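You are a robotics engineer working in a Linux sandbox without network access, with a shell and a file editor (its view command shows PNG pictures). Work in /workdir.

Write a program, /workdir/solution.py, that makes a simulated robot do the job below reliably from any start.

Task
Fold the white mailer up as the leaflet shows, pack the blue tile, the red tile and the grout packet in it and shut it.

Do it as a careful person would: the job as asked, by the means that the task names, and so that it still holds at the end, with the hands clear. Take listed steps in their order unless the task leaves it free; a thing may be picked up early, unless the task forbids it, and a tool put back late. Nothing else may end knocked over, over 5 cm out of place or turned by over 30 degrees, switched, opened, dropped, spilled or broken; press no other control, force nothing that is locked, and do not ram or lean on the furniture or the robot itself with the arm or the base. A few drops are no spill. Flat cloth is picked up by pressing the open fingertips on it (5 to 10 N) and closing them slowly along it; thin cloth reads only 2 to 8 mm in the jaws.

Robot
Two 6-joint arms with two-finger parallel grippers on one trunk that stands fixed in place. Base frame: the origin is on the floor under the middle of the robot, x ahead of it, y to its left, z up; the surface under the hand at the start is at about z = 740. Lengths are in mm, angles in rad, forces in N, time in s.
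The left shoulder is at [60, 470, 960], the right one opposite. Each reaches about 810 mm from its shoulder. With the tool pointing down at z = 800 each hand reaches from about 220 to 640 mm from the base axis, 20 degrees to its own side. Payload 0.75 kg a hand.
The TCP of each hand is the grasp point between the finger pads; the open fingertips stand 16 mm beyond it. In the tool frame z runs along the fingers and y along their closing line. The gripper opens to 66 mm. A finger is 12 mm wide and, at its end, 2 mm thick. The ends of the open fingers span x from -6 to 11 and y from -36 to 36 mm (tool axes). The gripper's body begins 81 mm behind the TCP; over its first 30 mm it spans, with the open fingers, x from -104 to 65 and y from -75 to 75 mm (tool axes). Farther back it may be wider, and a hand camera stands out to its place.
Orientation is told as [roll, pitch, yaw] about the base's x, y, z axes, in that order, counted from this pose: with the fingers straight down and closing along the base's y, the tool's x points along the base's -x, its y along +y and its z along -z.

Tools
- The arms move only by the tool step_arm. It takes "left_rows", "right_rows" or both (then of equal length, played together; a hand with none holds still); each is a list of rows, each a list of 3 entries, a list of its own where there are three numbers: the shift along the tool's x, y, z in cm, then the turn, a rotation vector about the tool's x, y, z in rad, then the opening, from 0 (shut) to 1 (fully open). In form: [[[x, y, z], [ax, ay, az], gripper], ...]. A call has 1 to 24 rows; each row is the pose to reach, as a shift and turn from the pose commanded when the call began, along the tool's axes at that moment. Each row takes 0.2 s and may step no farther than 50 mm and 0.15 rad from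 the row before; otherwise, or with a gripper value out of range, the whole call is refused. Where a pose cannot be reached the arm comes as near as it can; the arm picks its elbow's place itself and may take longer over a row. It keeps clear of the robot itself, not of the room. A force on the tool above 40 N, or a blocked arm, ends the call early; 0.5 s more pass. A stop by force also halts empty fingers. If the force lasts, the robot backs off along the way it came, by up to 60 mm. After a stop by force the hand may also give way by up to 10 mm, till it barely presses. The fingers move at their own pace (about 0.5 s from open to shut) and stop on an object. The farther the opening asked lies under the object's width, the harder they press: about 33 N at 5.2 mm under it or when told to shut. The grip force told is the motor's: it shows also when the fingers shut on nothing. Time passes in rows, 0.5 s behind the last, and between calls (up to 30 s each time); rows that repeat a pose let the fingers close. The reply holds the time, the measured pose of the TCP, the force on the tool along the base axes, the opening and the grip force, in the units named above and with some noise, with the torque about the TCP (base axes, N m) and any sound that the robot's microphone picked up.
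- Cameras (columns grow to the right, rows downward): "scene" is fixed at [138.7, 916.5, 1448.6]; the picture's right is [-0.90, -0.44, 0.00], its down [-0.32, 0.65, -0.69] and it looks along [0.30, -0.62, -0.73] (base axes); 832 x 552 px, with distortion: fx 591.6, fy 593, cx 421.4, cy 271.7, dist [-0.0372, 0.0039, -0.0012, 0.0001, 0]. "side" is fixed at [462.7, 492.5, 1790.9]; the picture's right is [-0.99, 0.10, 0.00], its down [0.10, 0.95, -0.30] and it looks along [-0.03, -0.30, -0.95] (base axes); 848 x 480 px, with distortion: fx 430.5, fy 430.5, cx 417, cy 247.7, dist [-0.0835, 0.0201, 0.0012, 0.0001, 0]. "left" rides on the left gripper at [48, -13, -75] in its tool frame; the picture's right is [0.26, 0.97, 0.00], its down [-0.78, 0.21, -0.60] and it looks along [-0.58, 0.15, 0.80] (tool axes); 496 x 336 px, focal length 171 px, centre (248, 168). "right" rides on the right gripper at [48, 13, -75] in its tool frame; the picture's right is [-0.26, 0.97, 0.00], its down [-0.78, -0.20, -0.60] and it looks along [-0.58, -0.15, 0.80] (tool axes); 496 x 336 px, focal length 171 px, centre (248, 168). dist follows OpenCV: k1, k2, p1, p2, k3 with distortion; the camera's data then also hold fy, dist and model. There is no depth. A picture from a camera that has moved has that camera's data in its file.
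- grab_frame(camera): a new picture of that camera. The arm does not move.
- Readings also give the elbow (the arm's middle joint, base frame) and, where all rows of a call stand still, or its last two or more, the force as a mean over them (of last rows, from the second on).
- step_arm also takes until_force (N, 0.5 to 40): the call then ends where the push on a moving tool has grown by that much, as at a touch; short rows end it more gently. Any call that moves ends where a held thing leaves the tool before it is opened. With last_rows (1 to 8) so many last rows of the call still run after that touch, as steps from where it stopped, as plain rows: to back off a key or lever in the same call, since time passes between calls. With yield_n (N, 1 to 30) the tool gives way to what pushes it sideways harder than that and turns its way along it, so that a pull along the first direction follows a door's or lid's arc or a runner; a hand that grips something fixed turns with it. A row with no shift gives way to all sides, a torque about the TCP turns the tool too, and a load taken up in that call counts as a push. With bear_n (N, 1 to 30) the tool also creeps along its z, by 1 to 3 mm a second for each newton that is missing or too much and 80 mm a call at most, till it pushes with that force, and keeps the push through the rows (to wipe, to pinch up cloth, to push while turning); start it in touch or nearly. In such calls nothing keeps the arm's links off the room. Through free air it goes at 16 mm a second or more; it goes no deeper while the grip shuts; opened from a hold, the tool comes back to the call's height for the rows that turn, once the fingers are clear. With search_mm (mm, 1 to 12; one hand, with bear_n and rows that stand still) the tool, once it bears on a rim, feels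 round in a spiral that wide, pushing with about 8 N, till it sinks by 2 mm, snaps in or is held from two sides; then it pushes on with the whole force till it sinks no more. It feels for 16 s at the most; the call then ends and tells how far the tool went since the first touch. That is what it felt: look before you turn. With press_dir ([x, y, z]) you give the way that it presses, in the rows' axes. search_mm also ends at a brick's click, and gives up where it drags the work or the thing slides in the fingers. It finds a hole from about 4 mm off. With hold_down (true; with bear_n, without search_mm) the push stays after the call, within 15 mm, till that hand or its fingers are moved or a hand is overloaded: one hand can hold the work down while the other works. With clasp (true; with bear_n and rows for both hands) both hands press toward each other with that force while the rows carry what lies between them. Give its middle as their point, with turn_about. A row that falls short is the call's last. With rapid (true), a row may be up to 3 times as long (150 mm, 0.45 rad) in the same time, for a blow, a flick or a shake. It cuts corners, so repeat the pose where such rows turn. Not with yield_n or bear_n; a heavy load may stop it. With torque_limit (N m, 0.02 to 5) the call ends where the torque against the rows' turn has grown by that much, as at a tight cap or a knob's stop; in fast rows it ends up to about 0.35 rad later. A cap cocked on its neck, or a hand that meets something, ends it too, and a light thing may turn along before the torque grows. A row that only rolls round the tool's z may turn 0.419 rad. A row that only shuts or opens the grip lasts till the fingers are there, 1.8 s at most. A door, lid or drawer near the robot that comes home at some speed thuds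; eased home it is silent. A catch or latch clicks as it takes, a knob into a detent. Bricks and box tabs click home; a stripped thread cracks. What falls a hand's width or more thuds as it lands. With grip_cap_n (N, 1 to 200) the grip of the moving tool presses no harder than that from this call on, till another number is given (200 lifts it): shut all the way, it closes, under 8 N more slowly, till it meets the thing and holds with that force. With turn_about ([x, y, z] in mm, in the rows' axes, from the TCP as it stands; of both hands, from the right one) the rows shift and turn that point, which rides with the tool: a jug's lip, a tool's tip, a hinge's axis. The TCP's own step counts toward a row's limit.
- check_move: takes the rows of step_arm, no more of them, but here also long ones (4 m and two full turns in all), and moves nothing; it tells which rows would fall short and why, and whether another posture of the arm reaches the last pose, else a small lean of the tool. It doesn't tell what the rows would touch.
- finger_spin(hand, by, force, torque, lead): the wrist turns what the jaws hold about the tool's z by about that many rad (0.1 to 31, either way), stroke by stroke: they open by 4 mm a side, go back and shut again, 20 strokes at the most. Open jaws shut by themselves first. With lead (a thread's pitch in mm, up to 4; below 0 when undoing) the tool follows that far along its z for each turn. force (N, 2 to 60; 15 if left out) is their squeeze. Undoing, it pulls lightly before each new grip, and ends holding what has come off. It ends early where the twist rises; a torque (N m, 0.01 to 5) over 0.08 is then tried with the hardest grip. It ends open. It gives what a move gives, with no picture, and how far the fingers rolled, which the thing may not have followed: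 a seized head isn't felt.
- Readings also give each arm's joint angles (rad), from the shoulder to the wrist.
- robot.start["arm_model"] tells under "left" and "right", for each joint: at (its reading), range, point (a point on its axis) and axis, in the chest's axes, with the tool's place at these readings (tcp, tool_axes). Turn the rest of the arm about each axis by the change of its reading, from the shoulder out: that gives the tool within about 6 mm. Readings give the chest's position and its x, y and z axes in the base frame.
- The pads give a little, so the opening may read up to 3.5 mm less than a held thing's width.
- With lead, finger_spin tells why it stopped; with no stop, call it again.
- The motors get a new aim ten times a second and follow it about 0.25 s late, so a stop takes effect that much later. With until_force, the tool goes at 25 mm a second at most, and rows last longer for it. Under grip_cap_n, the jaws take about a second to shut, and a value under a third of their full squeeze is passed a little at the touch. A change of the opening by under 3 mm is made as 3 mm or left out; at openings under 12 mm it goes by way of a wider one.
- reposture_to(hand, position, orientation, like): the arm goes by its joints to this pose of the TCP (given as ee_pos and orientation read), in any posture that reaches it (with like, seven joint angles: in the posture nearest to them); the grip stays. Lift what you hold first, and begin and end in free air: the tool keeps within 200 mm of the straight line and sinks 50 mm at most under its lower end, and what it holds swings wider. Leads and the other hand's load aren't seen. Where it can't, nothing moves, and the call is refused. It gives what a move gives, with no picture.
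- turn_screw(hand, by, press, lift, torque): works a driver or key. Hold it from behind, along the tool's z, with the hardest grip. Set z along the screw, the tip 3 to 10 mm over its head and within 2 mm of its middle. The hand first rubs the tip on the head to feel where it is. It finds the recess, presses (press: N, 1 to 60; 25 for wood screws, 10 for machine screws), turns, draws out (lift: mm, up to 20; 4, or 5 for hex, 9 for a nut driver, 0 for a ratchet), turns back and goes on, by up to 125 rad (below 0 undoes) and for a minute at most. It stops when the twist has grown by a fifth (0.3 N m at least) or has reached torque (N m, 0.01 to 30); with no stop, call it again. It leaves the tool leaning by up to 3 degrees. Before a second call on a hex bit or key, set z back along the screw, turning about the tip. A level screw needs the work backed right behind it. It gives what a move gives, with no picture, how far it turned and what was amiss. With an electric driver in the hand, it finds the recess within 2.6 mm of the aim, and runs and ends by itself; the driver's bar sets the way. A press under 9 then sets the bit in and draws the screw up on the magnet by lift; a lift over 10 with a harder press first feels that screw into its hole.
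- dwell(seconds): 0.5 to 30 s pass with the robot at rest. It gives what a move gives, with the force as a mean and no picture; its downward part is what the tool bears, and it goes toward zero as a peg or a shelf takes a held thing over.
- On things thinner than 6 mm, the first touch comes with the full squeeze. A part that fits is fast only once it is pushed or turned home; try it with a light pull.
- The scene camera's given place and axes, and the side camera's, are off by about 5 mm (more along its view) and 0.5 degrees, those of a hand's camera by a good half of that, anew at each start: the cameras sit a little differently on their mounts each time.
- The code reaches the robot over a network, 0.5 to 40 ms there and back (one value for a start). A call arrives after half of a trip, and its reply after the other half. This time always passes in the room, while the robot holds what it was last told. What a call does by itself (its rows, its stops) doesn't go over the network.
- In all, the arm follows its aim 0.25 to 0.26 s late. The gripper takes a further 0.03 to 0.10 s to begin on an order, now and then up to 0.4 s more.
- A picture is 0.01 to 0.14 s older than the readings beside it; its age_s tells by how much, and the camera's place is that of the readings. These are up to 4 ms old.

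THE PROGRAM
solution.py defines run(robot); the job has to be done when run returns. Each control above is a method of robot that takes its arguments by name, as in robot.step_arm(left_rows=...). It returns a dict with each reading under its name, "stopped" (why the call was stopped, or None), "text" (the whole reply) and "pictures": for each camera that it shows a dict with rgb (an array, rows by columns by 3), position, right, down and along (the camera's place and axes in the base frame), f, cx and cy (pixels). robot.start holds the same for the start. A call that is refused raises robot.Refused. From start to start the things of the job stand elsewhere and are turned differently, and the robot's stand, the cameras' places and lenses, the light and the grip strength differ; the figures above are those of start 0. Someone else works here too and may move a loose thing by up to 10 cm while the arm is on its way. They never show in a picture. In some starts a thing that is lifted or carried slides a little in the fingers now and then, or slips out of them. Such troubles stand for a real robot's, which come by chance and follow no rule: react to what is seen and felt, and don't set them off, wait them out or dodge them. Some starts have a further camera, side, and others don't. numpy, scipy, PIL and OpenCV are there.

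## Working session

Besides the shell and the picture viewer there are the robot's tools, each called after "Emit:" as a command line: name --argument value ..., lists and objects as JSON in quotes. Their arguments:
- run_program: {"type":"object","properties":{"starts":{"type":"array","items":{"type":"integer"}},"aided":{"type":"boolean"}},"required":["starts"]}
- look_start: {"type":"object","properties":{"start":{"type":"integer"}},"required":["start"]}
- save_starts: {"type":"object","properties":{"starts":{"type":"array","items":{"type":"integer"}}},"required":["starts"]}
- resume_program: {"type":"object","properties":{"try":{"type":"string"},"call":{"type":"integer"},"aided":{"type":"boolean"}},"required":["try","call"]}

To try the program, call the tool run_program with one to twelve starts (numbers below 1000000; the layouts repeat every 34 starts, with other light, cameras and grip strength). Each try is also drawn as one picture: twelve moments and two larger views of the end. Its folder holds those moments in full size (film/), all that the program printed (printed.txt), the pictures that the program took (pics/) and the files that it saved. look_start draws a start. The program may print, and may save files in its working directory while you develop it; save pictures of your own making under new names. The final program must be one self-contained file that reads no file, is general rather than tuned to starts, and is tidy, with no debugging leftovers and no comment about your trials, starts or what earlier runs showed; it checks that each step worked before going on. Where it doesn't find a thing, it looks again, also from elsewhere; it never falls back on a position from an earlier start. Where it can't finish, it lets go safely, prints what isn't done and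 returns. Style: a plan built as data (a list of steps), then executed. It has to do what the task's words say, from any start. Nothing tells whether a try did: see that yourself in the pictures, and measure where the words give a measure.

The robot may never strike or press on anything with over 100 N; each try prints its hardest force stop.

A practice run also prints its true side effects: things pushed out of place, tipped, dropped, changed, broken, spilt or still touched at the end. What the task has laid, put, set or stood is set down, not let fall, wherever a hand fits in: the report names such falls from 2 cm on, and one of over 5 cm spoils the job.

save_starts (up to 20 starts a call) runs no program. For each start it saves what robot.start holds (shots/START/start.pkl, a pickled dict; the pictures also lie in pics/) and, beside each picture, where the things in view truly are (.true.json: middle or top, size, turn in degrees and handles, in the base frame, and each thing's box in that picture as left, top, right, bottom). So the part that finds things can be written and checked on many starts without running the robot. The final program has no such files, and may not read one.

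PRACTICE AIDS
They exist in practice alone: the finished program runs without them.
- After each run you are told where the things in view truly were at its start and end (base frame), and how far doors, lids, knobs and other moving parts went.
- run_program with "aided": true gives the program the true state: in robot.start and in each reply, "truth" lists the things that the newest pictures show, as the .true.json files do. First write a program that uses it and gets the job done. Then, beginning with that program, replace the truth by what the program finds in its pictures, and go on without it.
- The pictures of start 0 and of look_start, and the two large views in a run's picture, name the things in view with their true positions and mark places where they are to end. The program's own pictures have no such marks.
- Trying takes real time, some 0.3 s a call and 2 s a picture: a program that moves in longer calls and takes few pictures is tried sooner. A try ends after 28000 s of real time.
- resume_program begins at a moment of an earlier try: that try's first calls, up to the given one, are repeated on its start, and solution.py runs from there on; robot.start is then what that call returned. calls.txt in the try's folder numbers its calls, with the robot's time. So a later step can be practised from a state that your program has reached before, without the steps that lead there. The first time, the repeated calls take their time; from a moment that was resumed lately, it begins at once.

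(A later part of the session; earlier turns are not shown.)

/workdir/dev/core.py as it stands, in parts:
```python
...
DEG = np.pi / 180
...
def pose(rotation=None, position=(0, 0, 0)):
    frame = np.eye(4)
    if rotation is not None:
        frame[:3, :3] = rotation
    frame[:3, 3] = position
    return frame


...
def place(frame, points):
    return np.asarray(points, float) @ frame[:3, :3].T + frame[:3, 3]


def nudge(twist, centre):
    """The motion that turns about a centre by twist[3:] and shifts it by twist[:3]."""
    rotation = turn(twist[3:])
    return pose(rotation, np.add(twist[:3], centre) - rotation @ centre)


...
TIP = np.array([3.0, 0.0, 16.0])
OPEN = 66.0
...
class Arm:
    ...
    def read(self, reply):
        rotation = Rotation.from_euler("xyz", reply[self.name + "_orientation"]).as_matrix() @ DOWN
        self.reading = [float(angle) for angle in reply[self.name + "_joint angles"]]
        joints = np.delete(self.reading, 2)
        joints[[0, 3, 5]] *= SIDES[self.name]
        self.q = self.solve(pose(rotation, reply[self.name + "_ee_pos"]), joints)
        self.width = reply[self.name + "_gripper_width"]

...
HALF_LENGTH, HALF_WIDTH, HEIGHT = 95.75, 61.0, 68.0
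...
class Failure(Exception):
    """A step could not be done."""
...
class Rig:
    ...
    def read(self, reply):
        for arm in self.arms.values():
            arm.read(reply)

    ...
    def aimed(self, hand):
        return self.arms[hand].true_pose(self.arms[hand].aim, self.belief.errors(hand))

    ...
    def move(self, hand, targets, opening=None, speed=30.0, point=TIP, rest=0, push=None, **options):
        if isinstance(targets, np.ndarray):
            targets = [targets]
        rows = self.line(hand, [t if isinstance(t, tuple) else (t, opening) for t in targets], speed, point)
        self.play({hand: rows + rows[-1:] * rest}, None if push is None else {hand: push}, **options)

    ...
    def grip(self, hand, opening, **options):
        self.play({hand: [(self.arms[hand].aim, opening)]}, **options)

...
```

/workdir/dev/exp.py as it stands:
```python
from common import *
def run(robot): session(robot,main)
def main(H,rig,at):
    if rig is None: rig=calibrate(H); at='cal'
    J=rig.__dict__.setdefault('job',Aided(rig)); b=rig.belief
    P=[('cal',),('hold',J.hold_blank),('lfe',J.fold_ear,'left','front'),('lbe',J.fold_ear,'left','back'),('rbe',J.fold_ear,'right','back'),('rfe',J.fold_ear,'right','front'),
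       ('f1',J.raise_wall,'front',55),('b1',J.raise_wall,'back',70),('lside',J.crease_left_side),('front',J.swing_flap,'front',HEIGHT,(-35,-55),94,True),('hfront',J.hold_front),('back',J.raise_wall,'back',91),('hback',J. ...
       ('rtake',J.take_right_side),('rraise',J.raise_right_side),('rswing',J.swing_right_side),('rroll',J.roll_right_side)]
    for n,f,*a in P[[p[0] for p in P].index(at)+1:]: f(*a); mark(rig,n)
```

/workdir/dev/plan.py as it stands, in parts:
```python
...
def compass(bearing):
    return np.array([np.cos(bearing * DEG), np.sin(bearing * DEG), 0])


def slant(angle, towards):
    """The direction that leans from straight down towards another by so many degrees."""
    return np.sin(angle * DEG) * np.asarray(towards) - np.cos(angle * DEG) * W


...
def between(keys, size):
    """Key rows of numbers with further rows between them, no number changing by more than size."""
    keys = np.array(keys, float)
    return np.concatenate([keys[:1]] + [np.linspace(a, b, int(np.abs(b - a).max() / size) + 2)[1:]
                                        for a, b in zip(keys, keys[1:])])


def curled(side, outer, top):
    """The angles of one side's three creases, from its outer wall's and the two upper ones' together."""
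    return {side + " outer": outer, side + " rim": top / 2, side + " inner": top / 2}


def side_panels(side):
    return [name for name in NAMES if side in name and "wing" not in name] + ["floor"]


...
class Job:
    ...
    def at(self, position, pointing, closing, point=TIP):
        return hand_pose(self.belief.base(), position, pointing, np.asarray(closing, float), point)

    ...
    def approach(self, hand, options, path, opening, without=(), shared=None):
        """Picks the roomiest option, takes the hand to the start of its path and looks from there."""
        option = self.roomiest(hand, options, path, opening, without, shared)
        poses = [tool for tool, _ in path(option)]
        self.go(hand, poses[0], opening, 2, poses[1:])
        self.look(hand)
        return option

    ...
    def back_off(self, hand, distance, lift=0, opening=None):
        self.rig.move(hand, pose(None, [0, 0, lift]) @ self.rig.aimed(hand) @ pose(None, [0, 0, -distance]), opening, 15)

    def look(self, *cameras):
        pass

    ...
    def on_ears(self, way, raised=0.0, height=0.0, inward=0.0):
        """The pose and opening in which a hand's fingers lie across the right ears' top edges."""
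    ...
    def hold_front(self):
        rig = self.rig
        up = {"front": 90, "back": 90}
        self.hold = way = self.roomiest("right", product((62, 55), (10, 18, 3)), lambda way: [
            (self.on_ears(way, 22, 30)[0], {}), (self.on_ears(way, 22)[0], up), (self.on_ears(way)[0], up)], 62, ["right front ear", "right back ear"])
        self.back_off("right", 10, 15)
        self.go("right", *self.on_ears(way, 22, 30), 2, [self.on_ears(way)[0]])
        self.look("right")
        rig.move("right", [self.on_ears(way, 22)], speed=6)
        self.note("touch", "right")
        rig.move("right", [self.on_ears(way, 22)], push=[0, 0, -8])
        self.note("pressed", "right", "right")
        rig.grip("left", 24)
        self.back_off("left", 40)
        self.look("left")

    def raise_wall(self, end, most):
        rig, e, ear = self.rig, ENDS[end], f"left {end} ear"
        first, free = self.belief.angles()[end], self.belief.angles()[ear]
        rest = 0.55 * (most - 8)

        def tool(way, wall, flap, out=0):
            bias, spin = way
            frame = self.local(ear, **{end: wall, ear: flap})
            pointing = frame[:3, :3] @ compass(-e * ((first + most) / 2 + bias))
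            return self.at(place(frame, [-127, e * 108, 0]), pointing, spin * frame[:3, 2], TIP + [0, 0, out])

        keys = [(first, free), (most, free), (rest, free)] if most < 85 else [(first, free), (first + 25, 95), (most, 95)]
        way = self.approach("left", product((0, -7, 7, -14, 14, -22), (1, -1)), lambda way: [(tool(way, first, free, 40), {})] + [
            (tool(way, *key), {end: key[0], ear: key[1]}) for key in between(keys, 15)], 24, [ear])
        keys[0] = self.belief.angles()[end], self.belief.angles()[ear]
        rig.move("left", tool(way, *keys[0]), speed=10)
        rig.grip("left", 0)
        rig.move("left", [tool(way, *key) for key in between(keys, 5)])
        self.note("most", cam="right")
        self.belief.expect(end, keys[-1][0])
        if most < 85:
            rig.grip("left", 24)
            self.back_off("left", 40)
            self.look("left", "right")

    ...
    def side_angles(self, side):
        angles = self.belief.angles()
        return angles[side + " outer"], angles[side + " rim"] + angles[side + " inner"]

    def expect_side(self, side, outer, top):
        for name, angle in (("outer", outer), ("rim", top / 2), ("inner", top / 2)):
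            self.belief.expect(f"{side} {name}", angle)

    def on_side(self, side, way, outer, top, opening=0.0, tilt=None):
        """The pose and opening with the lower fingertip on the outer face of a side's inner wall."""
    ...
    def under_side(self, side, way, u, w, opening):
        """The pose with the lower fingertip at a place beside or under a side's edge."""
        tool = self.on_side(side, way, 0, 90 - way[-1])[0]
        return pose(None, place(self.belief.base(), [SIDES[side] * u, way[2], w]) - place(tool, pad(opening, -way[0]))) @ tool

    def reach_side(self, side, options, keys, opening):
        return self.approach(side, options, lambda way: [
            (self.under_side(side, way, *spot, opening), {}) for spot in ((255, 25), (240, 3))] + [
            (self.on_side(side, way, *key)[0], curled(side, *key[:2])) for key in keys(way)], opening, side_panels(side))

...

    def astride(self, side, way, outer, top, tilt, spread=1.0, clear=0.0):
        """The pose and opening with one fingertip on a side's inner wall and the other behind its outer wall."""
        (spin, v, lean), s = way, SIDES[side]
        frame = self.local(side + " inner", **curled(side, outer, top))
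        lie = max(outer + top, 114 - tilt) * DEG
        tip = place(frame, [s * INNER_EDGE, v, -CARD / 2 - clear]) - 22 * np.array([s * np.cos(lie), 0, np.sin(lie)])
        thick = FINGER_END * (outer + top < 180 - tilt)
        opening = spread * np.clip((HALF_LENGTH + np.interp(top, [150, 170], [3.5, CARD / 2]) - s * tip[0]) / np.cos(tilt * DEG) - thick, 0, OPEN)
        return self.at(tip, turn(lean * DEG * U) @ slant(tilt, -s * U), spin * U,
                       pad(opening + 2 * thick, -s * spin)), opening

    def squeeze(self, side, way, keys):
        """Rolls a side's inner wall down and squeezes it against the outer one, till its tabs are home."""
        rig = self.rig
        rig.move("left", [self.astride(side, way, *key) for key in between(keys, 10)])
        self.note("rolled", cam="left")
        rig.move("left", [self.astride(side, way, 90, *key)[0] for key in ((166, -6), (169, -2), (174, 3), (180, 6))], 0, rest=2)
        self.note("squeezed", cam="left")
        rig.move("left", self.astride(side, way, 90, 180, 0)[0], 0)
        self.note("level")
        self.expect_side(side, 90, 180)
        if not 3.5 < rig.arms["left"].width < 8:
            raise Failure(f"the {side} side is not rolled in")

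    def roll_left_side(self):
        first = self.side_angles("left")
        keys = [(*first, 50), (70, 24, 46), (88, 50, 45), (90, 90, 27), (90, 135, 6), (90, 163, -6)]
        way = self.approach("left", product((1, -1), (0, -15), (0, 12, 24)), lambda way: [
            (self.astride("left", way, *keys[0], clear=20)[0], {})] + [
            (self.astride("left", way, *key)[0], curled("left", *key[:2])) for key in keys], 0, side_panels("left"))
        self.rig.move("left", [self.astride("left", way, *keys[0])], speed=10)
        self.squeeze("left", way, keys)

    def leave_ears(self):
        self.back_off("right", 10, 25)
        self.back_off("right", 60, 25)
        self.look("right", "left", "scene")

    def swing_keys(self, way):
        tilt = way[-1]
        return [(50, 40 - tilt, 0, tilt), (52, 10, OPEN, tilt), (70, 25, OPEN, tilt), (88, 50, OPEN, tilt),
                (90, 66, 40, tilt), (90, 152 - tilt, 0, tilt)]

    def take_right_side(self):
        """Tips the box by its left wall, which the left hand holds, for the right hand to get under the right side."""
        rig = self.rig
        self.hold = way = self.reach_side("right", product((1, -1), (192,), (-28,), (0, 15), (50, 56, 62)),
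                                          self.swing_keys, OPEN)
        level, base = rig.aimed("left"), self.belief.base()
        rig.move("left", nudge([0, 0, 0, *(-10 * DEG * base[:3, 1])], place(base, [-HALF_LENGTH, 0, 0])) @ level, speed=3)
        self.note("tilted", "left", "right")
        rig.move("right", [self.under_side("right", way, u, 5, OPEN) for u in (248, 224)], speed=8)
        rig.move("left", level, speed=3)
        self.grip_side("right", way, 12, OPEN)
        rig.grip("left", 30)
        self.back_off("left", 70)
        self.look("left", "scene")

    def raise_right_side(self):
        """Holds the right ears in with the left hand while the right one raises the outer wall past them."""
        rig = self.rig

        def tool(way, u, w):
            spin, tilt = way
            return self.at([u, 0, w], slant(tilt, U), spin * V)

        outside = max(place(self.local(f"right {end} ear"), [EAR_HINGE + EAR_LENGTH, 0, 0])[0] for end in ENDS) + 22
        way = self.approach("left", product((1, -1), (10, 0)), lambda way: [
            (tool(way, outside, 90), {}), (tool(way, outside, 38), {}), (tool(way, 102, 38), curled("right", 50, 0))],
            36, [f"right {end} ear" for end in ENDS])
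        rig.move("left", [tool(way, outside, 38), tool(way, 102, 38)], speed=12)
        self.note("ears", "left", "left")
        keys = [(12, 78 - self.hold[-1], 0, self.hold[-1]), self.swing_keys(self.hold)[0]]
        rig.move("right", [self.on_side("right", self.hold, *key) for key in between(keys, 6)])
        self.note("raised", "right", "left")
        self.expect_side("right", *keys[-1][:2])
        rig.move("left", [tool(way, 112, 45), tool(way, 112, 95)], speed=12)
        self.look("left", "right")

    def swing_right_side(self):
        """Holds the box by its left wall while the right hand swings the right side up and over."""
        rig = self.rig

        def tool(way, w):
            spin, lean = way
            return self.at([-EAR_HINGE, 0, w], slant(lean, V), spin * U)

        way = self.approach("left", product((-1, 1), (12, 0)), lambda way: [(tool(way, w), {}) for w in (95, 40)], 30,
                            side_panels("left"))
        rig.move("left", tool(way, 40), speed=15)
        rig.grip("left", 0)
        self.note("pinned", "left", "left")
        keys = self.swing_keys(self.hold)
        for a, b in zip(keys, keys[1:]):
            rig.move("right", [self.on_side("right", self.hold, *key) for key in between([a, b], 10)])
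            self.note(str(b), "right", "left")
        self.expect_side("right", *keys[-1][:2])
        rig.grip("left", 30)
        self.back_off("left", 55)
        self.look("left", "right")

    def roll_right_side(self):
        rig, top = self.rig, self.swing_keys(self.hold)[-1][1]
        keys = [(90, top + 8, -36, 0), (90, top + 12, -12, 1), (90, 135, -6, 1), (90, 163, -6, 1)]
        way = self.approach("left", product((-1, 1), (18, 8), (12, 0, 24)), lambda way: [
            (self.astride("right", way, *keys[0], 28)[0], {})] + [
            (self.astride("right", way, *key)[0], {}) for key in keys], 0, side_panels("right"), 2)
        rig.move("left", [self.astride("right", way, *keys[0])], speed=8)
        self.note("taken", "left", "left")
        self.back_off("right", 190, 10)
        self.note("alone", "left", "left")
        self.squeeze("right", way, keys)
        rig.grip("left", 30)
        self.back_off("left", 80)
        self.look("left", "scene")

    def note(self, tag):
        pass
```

```bash
cd /workdir/dev; python3 - <<'E'
s=open('plan.py').read()
a=s.index('        rig.move("left", self.astride(side, way, 90, 180, 0)[0], 0)\n'); b=s.index('    def roll_left_side')
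s=s[:a]+'''        if not 3.5 < rig.arms["left"].width < 8:
            raise Failure(f"the {side} side is not rolled in")
        upright = self.astride(side, way, 90, 180, -2)[0]
        upright[:3, 3] += place(rig.tool("left"), TIP) - place(upright, TIP)
        rig.move("left", upright, 0)
        rig.move("left", pose(None, -7 * W) @ upright, 0, 3, rest=2, push=-15 * W, grip_cap_n=8)
        self.note("seated", cam="left")
        rig.move("left", rig.tool("left"), 0)
        rig.grip("left", 30, grip_cap_n=200)
        self.expect_side(side, 90, 180)

'''+s[b:]
s=s.replace('''        self.back_off("right", 10, 25)
        self.back_off("right", 60, 25)''','''        rig = self.rig
        for push in (8, 4, 0):
            rig.move("right", rig.aimed("right"), push=-push * W)
        rig.move("right", pose(None, 8 * W) @ rig.aimed("right"), speed=2)
        self.back_off("right", 10, 20)
        self.back_off("right", 60, 25)''')
s=s.replace('''        level, base = rig.aimed("left"), self.belief.base()
''','''        rig.grip("left", 0)
        level, base = rig.aimed("left"), self.belief.base()
''')
s=s.replace("return [(50, 40 - tilt, 0, tilt), (52, 10, OPEN, tilt),","return [(56, 34 - tilt, 0, tilt), (54, 10, OPEN, tilt),")
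a=s.index('        way = self.approach("left", product((1, -1), (10, 0)), lambda way: ['); b=s.index('        self.note("ears"')
s=s[:a]+'''        way = self.approach("left", product((-1, 1), (0, 8)), lambda way: [
            (tool(way, outside, 90), {}), (tool(way, outside, 24), {}), (tool(way, 88, 2), {})], 18, side_panels("right"))
        rig.move("left", [tool(way, outside, 24), tool(way, 88, 10), tool(way, 88, 2)], speed=12)
        rig.move("left", tool(way, 88, 2), push=-5 * W)
'''+s[b:]
s=s.replace("[tool(way, 112, 45), tool(way, 112, 95)]","[tool(way, 88, 10), tool(way, 100, 50), tool(way, 100, 95)]")
a=s.index('        """Holds the box by its left wall while'); b=s.index('        self.note("pinned"')
s=s[:a]+'''        """Pins the floor with the left hand while the right one swings the right side up and over."""
        rig = self.rig

        def tool(way, w):
            spin, v = way
            return self.at([-48, v, w], -W, spin * V)

        way = self.approach("left", product((-1, 1), (-12, -22)), lambda way: [
            (tool(way, w), curled("right", 90, top)) for w, top in ((90, 0), (2, 60), (2, 90))], 0, ["floor"])
        rig.move("left", tool(way, 2), speed=20)
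        rig.move("left", tool(way, 2), push=-7 * W)
'''+s[b:]
s=s.replace('''        rig.grip("left", 30)
        self.back_off("left", 55)
''','''        self.back_off("left", 85)
''').replace('''        self.squeeze("right", way, keys)
        rig.grip("left", 30)
''','''        self.squeeze("right", way, keys)
''')
open('plan.py','w').write(s)
E
W=-10 python3 dry.py 5 42 lid | grep -v "no post"| cut -c1-170 | grep -v 192
```

```text
call 193
(1, 0, 24) [58. 60. 60. 50. 31. 12. 10.] [-91. -60.  69.] [-35. -10. -44.]
(1, -15, 24) [58. 58. 60. 39. 19.  1. -4.] [-91. -60.  69.] [-21.  -9. -38.]
(-1, 0, 0) [60. 60. 60. 19.  6.  5. -1.] [-60. 115. 129.] [-112.  -17.  -86.]
(-1, 0, 12) [60. 60. 60. 38. 31. 30. 27.] [-91. -60.  69.] [ 53.   9. -35.]
(-1, 0) [35. 19.  5.] [105.  84.  95.] [ 20. -84. -77.]
(-1, 8) [50. 16.  4.] [60. 84. 95.] [-12. -84. -80.]
(1, 8) [33. -3.  4.] [206. -23. 159.] [-112.  -23. -104.]
  ! raise_right_side:420 right gap 3 body 32 jump 0.05 [ 0.9  0.7  1.6 -1.7 -0.5 -0.6] [ 0.9  0.8  1.7 -1.4 -0.4 -0.3]
  ! raise_right_side:423 left gap 1 body 94 jump 0.03 [-0.8  0.5  1.5  0.   0.9 -2.3] [-0.8  0.7  1.6  0.   1.1 -2.3]
(-1, -12) [42. 13. 13.] [-87.  77.  88.] [-37. -89. -70.]
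(-1, -22) [39. 11. 11.] [-70. -60.  69.] [-19.  38. -51.]
(1, -12) [42. -4. 14.] [ 34. -25. 107.] [-79. -13. -89.]
(1, -22) [39. -4. 11.] [ 34. -35. 107.] [-79. -13. -89.]
(-1, 18, 12) [28. 10. 32. 25. 16.] [-30. 125. 140.] [-119.   33.  -78.]
(-1, 8, 12) [29. 17. 40. 32. 24.] [ 63. -21.  81.] [ 27. -26.   0.]
(-1, 8, 0) [10. -1.  9.  0. -3.] [ 88. 119. 133.] [-108.  -11.  -88.]
(1, 8, 24) [25. 12. 29. 22. 17.] [ 63. -21.  81.] [-14.  28.  -3.]
dry ok t=452
```

```bash
cd /workdir/dev; python3 - <<'E'
s=open('plan.py').read()
s=s.replace('''            spin, tilt = way
            return self.at([u, 0, w], slant(tilt, U), spin * V)''','''            spin, bearing = way
            return self.at([u, 0, w], slant(13, compass(bearing)), spin * V)''').replace('product((-1, 1), (0, 8)), lambda way: [\n            (tool(way, outside, 90)','product((-1, 1), (30, 15)), lambda way: [\n            (tool(way, outside, 90)').replace("tool(way, 88,","tool(way, 90,").replace('{})], 18, side_panels','{})], 14, side_panels')
open('plan.py','w').write(s)
E
W=-10 python3 dry.py 5 42 lid | grep -v "no post"| cut -c1-170 | grep -v 192 | sed -n 5,10p
```

```text
(-1, 0, 12) [60. 60. 60. 38. 31. 30. 27.] [-91. -60.  69.] [ 53.   9. -35.]
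(-1, 30) [49. 19. 12.] [ 29. -60.  69.] [-44.  51. -68.]
(-1, 15) [50. 19.  6.] [30. 74. 84.] [-38. -80. -73.]
(1, 30) [40.  4. 16.] [206. -39. 159.] [-119.  -26. -101.]
(1, 15) [44.  6. 10.] [206. -23. 159.] [-121.  -16.  -96.]
(-1, -12) [42. 13. 13.] [-87.  77.  88.] [-37. -89. -70.]
```

Emit:
resume_program --try "042_start5" --call 193 --aided true

```text
start 5: the program ran to its end; ended at 454 s after 77 calls; force stops 0; side effects: sample box right inner is still touched; picture: runs/048_start5/film.png
truly, at the start (base frame, mm): white mailer middle [388.0, 224.0, 741.0], turned -92.0 degrees; blue tile middle [483.0, -228.0, 757.0], turned -29.0 degrees; white mailer inside top [392.0, 223.0, 742.0], turned -92.0 degrees; red tile middle [528.0, -156.0, 757.0], turned -29.0 degrees; grout packet middle [572.0, -84.0, 758.0], turned -34.0 degrees; sample board middle [528.0, -156.0, 744.0], turned -31.0 degrees; white mailer right inner wall middle [380.0, 22.0, 741.0], turned to 0.0 degrees (shut 90.0, open 0.0); white mailer right front ear middle [290.0, 106.0, 741.0], turned to -0.0 degrees (shut 90.0, open 0.0); white mailer front wall middle [293.0, 227.0, 741.0], turned to 0.0 degrees (shut 90.0, open 0.0); white mailer right outer wall middle [383.0, 94.0, 741.0], turned to 0.0 degrees (shut 90.0, open 0.0); white mailer right wall top middle [381.0, 57.0, 741.0], turned to 0.0 degrees (shut 90.0, open 0.0); white mailer right back ear middle [477.0, 99.0, 741.0], turned to 0.0 degrees (shut 90.0, open 0.0); white mailer back wall middle [483.0, 220.0, 741.0], turned to -0.0 degrees (shut 90.0, open 0.0); white mailer left front ear middle [299.0, 348.0, 741.0], turned to -0.0 degrees (shut 90.0, open 0.0); white mailer left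 outer wall middle [392.0, 353.0, 741.0], turned to -0.0 degrees (shut 90.0, open 0.0); white mailer left wall top middle [394.0, 390.0, 741.0], turned to 0.0 degrees (shut 90.0, open 0.0)
truly, at the end (base frame, mm): white mailer middle [413.0, 312.0, 741.0], turned -94.0 degrees; blue tile middle [483.0, -228.0, 757.0], turned -29.0 degrees; white mailer inside top [417.0, 312.0, 742.0], turned -94.0 degrees; red tile middle [528.0, -156.0, 757.0], turned -29.0 degrees; grout packet middle [572.0, -84.0, 758.0], turned -34.0 degrees; white mailer right inner wall middle [403.0, 141.0, 775.0], turned to 71.1 degrees (shut 90.0, open 0.0); white mailer right wall top middle [403.0, 146.0, 742.0], turned to 13.9 degrees (shut 90.0, open 0.0); white mailer right outer wall middle [405.0, 182.0, 741.0], turned to -0.0 degrees (shut 90.0, open 0.0); white mailer right back ear middle [443.0, 210.0, 774.0], turned to 76.2 degrees (shut 90.0, open 0.0); white mailer right front ear middle [373.0, 219.0, 774.0], turned to 87.0 degrees (shut 90.0, open 0.0); white mailer right lid wing middle [509.0, 192.0, 856.0], turned to 1.1 degrees (shut 90.0, open 0.0); white mailer front wall middle [351.0, 316.0, 775.0], turned to 87.9 degrees (shut 90.0, open 0.0); white mailer back wall middle [475.0, 308.0, 775.0], turned to 87.9 degrees (shut 90.0, open 0.0); white mailer lid middle [515.0, 306.0, 855.0], turned to -38.3 degrees (shut 90.0, open 0.0); white mailer left inner wall middle [419.0, 403.0, 776.0], turned to 93.0 degrees (shut 90.0, open 0.0); white mailer left wall top middle [419.0, 405.0, 809.0], turned to 86.8 degrees (shut 90.0, open 0.0)
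truly, parts that move: white mailer right inner wall turns from 90 (shut) to 0 (open) degrees: 0 at the start, -9.5 to 104.1 on the way, 71.1 at the end; white mailer right front ear turns from 90 (shut) to 0 (open) degrees: -0 at the start, -0 to 152.8 on the way, 87 at the end; white mailer front wall turns from 90 (shut) to 0 (open) degrees: 0 at the start, 0 to 91.1 on the way, 87.9 at the end; white mailer right outer wall turns from 90 (shut) to 0 (open) degrees: 0 at the start, 0 to 90.4 on the way, -0 at the end; white mailer right wall top turns from 90 (shut) to 0 (open) degrees: 0 at the start, -7 to 86.9 on the way, 13.9 at the end; white mailer right back ear turns from 90 (shut) to 0 (open) degrees: 0 at the start, 0 to 135.4 on the way, 76.2 at the end; white mailer back wall turns from 90 (shut) to 0 (open) degrees: -0 at the start, -0 to 91.2 on the way, 87.9 at the end; white mailer left front ear turns from 90 (shut) to 0 (open) degrees: -0 at the start, -0 to 90 on the way, 89.5 at the end
```

```bash
cd /workdir; N=70 ./last 6 .5 | cut -c1-190
```

```text
14:21
193 resumed 042_start5 lid 0.5
193 chose 27 (-1, 0, 12)
196 look (132/172) | T 389 226 741 -93 t0 F=91 B=91 L=-43 rr=1 rfe=97 rbe=109 lo=42 lr=1 li=9
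199 rolled at [-87.2   1.4  29.3] miss [-0.1 -1.6 -0.9] g 20.3 F [-4 -6  3] | T 389 226 741 -93 t0 F=91 B=91 rfe=98 rbe=109 lo=90 lr=102 li=61 lfe=90 lbe=90
201 squeezed at [-92.7   1.9  29.1] miss [-0.6 -1.8 -4.9] g 6.2 F [3 6 2] | T 389 225 741 -93 t0 F=91 B=91 rfe=98 rbe=110 lo=90 lr=72 li=109 lfe=90 lbe=90
  > 203 heard: click, click
204 seated at [-93.    0.1  18.8] miss [0.3 1.9 3.3] g 6.2 F [ 3  5 12] | T 389 225 741 -93 t0 F=91 B=91 rfe=98 rbe=110 lo=90 lr=88 li=93 lfe=90 lbe=90
206 MARK lroll t=383 real 33
215 look (468/601) | T 389 226 741 -93 t0 F=91 B=91 rfe=74 rbe=74 lo=90 lr=88 li=92 lfe=90 lbe=90
215 MARK free t=388 real 39
215 chose 19 (-1, 192, -28, 0, 50)
217 look (170/188) | T 389 226 741 -93 t0 F=91 B=91 rr=1 rfe=74 lo=90 lr=88 li=92 lfe=90
220 tilted at [-96.5  -0.6  19. ] miss [-0.8  1.4 -0.2] g 5.5 F [ 2  8 -5] | T 387 226 753 -93 t7 F=91 B=91 rr=1 rfe=74 lo=90 lr=87 li=94 lfe=90
224 under at [166.6 -25.   55.1] miss [-2.7 -3.   1.6] g 65.9 F [ 9 -5  5] | T 392 227 741 -92 t0 B=89 ro=11 rr=14 ri=13 rfe=75 rbe=75 lo=90 lr=87 li=93 lfe=90 lbe=90
227 grip at [184.5 -28.7  31.3] miss [0.1 0.7 0.8] g 0.8 F [ 2 -1  4] | T 390 225 741 -93 t0 F=88 B=88 ro=12 ri=13 rfe=74 rbe=74 lo=90 lr=87 li=93 lfe=90 lbe=90
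231 look (254/473) | T 390 225 741 -93 t0 F=88 ro=12 ri=13 rfe=74 rbe=74 lo=90 lr=87 li=93 lfe=90 lbe=90
231 MARK rtake t=407 real 63
231 chose 12 (-1, 30)
233 look (121/163) | T 390 225 741 -93 t0 F=88 B=88 L=-42 T=-1 ro=11 rr=15 ri=13 rfe=74 rbe=74 lr=87
236 ears at [92.  -1.   3.7] miss [-2.   1.  -1.7] g 14.0 F [ 2  3 13] | T 390 224 741 -93 t0 F=88 B=88 L=-42 ro=11 rr=15 ri=13 rfe=153 rbe=135 lo=90 li=93
238 raised at [153.5 -30.2  76.1] miss [ 1.4  2.2 -0.3] g 0.8 F [11 -8  4] | T 390 224 741 -93 t0 F=88 B=88 L=-42 ro=57 rr=-7 ri=-10 rfe=153 rbe=135 lo=90 li=93
241 look (130/439) | T 394 240 748 -93 t4 F=88 B=88 L=-42 ro=34 rr=1 ri=1 rfe=88 rbe=83 lr=87 li=93
241 MARK rraise t=421 real 81
241 chose 16 (-1, -12)
243 look (56/144) | T 395 240 748 -93 t4 F=88 B=88 ro=34 rr=1 ri=1 rfe=88 lo=90 lr=87 li=93 lfe=90 lbe=90
246 pinned at [-48.1 -12.4   5.3] miss [ 0.1  0.4 -3.3] g 0.0 F [ 1 -2 22] | T 395 240 747 -93 t3 F=88 B=88 ro=35 rr=1 rfe=88 lo=90 lr=87 li=93 lfe=90 lbe=90
248 (54, 10, 66.0, 50) at [129.3 -25.9 104.7] miss [-1.4 -2.1  1.2] g 65.9 F [10 -6  3] | T 394 240 741 -93 t0 F=88 B=88 ro=55 rr=2 ri=2 rfe=88 lo=90 lr=87 li=93 lfe=90 lbe=90
250 (70, 25, 66.0, 50) at [ 97.6 -25.1 116.8] miss [-0.4 -2.9  1.4] g 65.9 F [11 -7  2] | T 394 240 741 -93 t0 F=88 B=88 ro=76 rr=3 ri=2 rfe=88 lo=90 lr=87 li=93 lfe=90 lbe=90
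252 (88, 50, 66.0, 50) at [ 59.6 -23.9 113. ] miss [-1.1 -4.1  2. ] g 65.9 F [17 -9  3] | T 394 240 741 -93 t0 F=88 B=88 ro=90 rr=29 ri=13 rfe=90 lo=90 lr=87 li=93 lfe=90 lbe=90
254 (90, 66, 40, 50) at [ 58.4 -25.4 103.9] miss [ 1.3 -2.6 -4.5] g 40.2 F [-1  2  5] | T 394 240 741 -93 t0 F=88 B=88 ro=90 rr=41 ri=13 rfe=90 lo=90 lr=87 li=93 lfe=90 lbe=90
256 (90, 102, 0, 50) at [ 66.9 -26.4  73.6] miss [ 1.2 -1.6 -3.2] g 0.0 F [-2  2  5] | T 394 240 741 -93 t0 F=88 ro=85 rr=78 ri=12 rfe=89 rbe=89 lo=90 lr=87 li=93 lfe=90 lbe=90
259 look (213/286) | T 394 240 741 -93 t0 F=88 ro=85 rr=81 ri=11 rfe=89 rbe=89 lo=90 lr=87 li=93 lfe=90 lbe=90
259 MARK rswing t=435 real 102
259 chose 19 (-1, 8, 12)
262 look (104/137) | T 394 240 741 -93 t0 F=88 B=88 L=-42 ro=84 rr=87 ri=10 rfe=89 rbe=89 lr=87 li=93
264 taken at [50.3  8.9 60. ] miss [ 1.4 -1.2 -1.5] g 0.0 F [-5 -6  6] | T 396 238 741 -93 t0 F=88 B=88 L=-42 ro=83 rr=80 ri=30 rfe=89 rbe=89 lr=87 li=93
266 alone at [51.   9.2 59.6] miss [ 0.7 -1.5 -1.1] g 0.0 F [-3 -5  4] | T 395 237 741 -92 t0 F=88 B=88 L=-42 ro=83 rr=80 ri=31 rfe=89 rbe=89 lr=87 li=93
268 rolled at [118.7  14.   62. ] miss [-31.3  -6.3 -33.5] g 23.8 F [ 0 -8 27] | T 396 199 804 -90 t42 F=88 B=88 L=-41 ro=81 rr=15 ri=104 rfe=89 rbe=89 lr=87 li=93
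270 squeezed at [98.3 12.9 32.7] miss [-5.  -4.9 -8.5] g 0.8 F [-6 -5  9] | T 413 312 741 -94 t0 F=88 B=88 L=-38 rr=14 ri=71 rw=1 rfe=87 rbe=76 lr=87 li=93
  File " squeeze:356 < roll_right_side:457 < main:9 Failure('the right side is not rolled in')
```

```bash
cd /workdir/dev; python3 - <<'E'
s=open('plan.py').read()
s=s.replace("tilt, spread=1.0, clear=0.0):","tilt, spare=0.0, clear=0.0):").replace("opening = spread * np.clip((HALF_LENGTH +","opening = np.clip(spare + (HALF_LENGTH +")
s=s.replace('''        self.note("seated", cam="left")
''','''        clicked = "click" in rig.heard
        self.note(f"seated {clicked}", cam="left")
''')
a=s.index('    def swing_keys'); b=s.index('    def swing_right_side')
s=s[:a]+'''    def swing_keys(self, way):
        tilt = way[-1]
        return [(10, 10, OPEN, tilt), (50, 8, OPEN, tilt), (74, 12, OPEN, tilt), (88, 42, OPEN, tilt),
                (90, 66, 40, tilt), (90, 148 - tilt, 0, tilt)]

    def take_right_side(self):
        """Tips the box by its left wall, for the right hand to get a finger under the right side."""
        rig = self.rig
        self.hold = way = self.reach_side("right", product((1, -1), (192,), (-36,), (15, 0), (50, 56, 62)),
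                                          self.swing_keys, OPEN)
        rig.grip("left", 0)
        level, base = rig.aimed("left"), self.belief.base()
        rig.move("left", nudge([0, 0, 0, *(-10 * DEG * base[:3, 1])], place(base, [-HALF_LENGTH, 0, 0])) @ level, speed=3)
        self.note("tilted", "left", "right")
        rig.move("right", [self.under_side("right", way, *spot, OPEN) for spot in ((248, 6), (224, 6), (196, 12))], speed=10)
        rig.move("left", level, speed=3)
        rig.grip("left", 30)
        self.back_off("left", 70)
        self.expect_side("right", 10, 16)
        self.look("left", "right")

    def raise_right_side(self):
        """Drags the right ears in with the left hand while the right one swings the outer wall up past them."""
        rig = self.rig
        way = self.approach("left", product((-55, -48), (10, 18, 3)), lambda way: [
            (self.on_ears(way, 0, *key)[0], {}) for key in ((30, 0), (0, 0), (0, 16))], 62, side_panels("right"))
        rig.move("left", [self.on_ears(way)], speed=8)
        rig.move("left", [self.on_ears(way)], push=-10 * W)
        rig.move("left", [self.on_ears(way, inward=16)], speed=4, push=-10 * W)
        self.note("ears", "left", "left")
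        keys = self.swing_keys(self.hold)[:2] + [(80, 8, OPEN, self.hold[-1]), (40, 4, OPEN, self.hold[-1])]
        for a, b in zip(keys, keys[1:]):
            rig.move("right", [self.on_side("right", self.hold, *key) for key in between([a, b], 8)])
            self.note(str(b), "right", "left")
        self.expect_side("right", *keys[-1][:2])
        rig.move("left", [self.on_ears(way, 0, 35, 16)], speed=12)
        self.look("left", "right")

'''+s[b:]
s=s.replace('''        keys = self.swing_keys(self.hold)
        for a, b in zip(keys, keys[1:]):
            rig.move("right", [self.on_side("right", self.hold, *key) for key in between([a, b], 10)])
            self.note(str(b), "right", "left")
''','''        keys = self.swing_keys(self.hold)[1:]
        rig.move("right", [self.on_side("right", self.hold, *key) for key in between(keys, 8)])
        self.note("over", "right", "left")
''')
a=s.index('        rig, top = self.rig, self.swing_keys'); b=s.index('        self.squeeze("right", way, keys)')
s=s[:a]+'''        rig = self.rig
        outer, top = self.side_angles("right")
        keys = [(outer, top + 10, -36, 20), (outer, top + 12, 14, 20), (90, 118, 14, 0), (90, 135, 6, 0), (90, 163, -6, 0)]
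        way = self.approach("left", product((-1, 1), (18, 10, 26), (12, 0, 24)), lambda way: [
            (self.astride("right", way, *keys[0], 28)[0], {})] + [
            (self.astride("right", way, *key)[0], {}) for key in keys], OPEN, side_panels("right"), 2)
        rig.move("left", [self.astride("right", way, *keys[0])], speed=8)
        self.note("taken", "left", "left")
        self.back_off("right", 0, 8)
        self.back_off("right", 190)
        rig.move("left", [self.astride("right", way, *key) for key in between(keys[:2], 7)])
        self.note("astride", "left", "left")
        keys = keys[1:]
'''+s[b:]
s=s.replace("for key in between(keys, 10)])\n        self.note(\"rolled\"","for key in between(keys, 8)])\n        self.note(\"rolled\"")
open('plan.py','w').write(s)
E
W=-10 python3 dry.py 5 48 free | grep -v "no post"| cut -c1-170
```

```text
call 215
(1, 192, -36, 15, 50) [40. 18. 36. 60. 39. 24. 13. 15.] [ 91. -60.  69.] [ 25. -43.   6.]
(1, 192, -36, 15, 56) [40. 18. 36. 60. 39. 22. 12. 14.] [ 91. -60.  69.] [ 24. -43.   2.]
(1, 192, -36, 15, 62) [32. 10. 28. 60. 39. 22. 11. 13.] [ 91. -60.  69.] [ 52.  95. 107.]
(1, 192, -36, 0, 50) [41. 19. 37. 60. 41. 26. 17. 18.] [ 91. -60.  69.] [ 27. -43.  12.]
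(1, 192, -36, 0, 56) [41. 19. 37. 60. 41. 26. 16. 17.] [ 91. -60.  69.] [ 27. -43.  10.]
(1, 192, -36, 0, 62) [36. 14. 32. 60. 40. 25. 15. 17.] [ 91. -60.  69.] [ 27.  95. 117.]
(-1, 192, -36, 15, 50) [11.  5.  8. 26. 32. 22.  9. 12.] [ 91. -60.  69.] [ -39. -113.   79.]
(-1, 192, -36, 15, 56) [ 4.  5.  8. 27. 35. 19.  8. 11.] [ 91. -60.  69.] [-49. -95. 118.]
(-1, 192, -36, 15, 62) [ 4.  5.  7. 27. 32. 19.  7. 10.] [ 91. -60.  69.] [-52. -83. 130.]
(-1, 192, -36, 0, 50) [41. 19. 37. 48. 41. 25. 14. 15.] [ 91. -60.  69.] [-21.  43.  12.]
(-1, 192, -36, 0, 56) [40. 19. 37. 48. 40. 24. 13. 14.] [ 91. -60.  69.] [-21.  43.  10.]
(-1, 192, -36, 0, 62) [36. 14. 32. 48. 40. 23. 12. 13.] [ 91. -60.  69.] [-21.  42.   7.]
(-55, 10) [28.  2.  2.] [ 70. -60.  69.] [ 28. -57. -37.]
(-55, 18) [22. -2.  0.] [ 80. -60.  69.] [ 24. -56. -38.]
(-55, 3) [25.  6.  4.] [ 49. -60.  69.] [ 29. -59. -32.]
(-48, 10) [27.  5.  4.] [ 60. -60.  69.] [ 27. -58. -31.]
(-48, 18) [21. -0.  1.] [ 80. -60.  69.] [ 26. -56. -37.]
(-48, 3) [28.  7.  8.] [ 80. -60.  69.] [ 22. -60. -18.]
  ! raise_right_side:417 right gap -0 body 101 jump 0.09 [ 0.9  0.7  1.2  1.   0.5 -0. ] [1.  0.8 1.5 1.2 0.5 0.3]
  ! raise_right_side:417 right gap -0 body 88 jump 0.08 [ 0.9  0.7  1.2  1.   0.5 -0.2] [1.  0.8 1.5 1.4 0.5 0.3]
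(-1, -12) [42. 12. 12.] [-88.  76.  88.] [-37. -88. -70.]
(-1, -22) [39. 11. 11.] [-70. -60.  69.] [-19.  38. -51.]
(1, -12) [43. -4. 14.] [ 34. -25. 107.] [-79. -13. -89.]
(1, -22) [39. -4. 11.] [ 34. -35. 107.] [-79. -13. -89.]
(-1, 18, 12) [ 4. -5. 22. 19. 19. 14.] [ 95.  -7. 139.] [ 11. -51. -25.]
(-1, 18, 24) [-2. -5. 33. 28. 23. 12.] [ 95.  -7. 139.] [ -7. -51. -25.]
(-1, 10, 12) [ 0. -4. 26. 24. 25. 20.] [ 95.  -7. 139.] [  3. -50. -24.]
(-1, 10, 0) [ 7.  3. -2. -2. -4. -5.] [ 90. 123. 141.] [-110.  -14.  -95.]
(-1, 10, 24) [-0. -4. 36. 31. 26. 15.] [100. -11. 117.] [ -2. -42.  -4.]
(-1, 26, 12) [10.  1. 20. 15. 13.  9.] [ 95.  -7. 139.] [ 19. -52. -26.]
(-1, 26, 24) [-1. -6. 27. 26. 20.  9.] [ 89. -11. 131.] [  7. -44. -26.]
(1, 18, 24) [-2. -5. 36. 36. 32. 23.] [ 95.  -7. 139.] [ 13.  51. -25.]
(1, 10, 24) [-0. -4. 33. 30. 24. 19.] [100. -11. 117.] [ 8. 42. -4.]
  ! roll_right_side:450 left gap 1 body 104 jump 0.03 [-0.6  0.3  2.  -1.1  0.5  0.4] [-0.5  0.4  2.  -1.   0.6  0.5]
  ! back_off:111 right gap 1 body 80 jump 0.03 [1.  0.9 1.1 1.  0.5 0.3] [1.  0.9 1.1 1.  0.5 0.3]
dry ok t=465
```

```bash
cd /workdir; ls dev runs | head -100
```

```text
dev:
__pycache__
blank.npy
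cal4.pkl
common.py
core.py
dry.py
exp.py
exp_crease.py
exp_fold.py
exp_main.py
geom.py
harness.py
lib.py
plan.py
plan_old.py
sheet.py
survey.py
t1.py
t2.py
t3.py
t4.py
t5.py
t6.py
t7.py
vis.py

runs:
003_start1
004_start1
005_start1
006_start1
007_start1
008_start1
009_start1
010_start1
011_start1
012_start29
013_start5
014_start5
015_start5
016_start5
017_start5
018_start5
019_start5
020_start5
021_start5
022_start5
023_start5
024_start5
025_start5
026_start5
027_start5
028_start5
029_start5
030_start5
031_start5
032_start5
033_start5
034_start5
035_start5
036_start5
037_start5
038_start5
039_start5
040_start5
041_start5
042_start5
043_start5
044_start5
045_start5
046_start5
047_start5
048_start5
```

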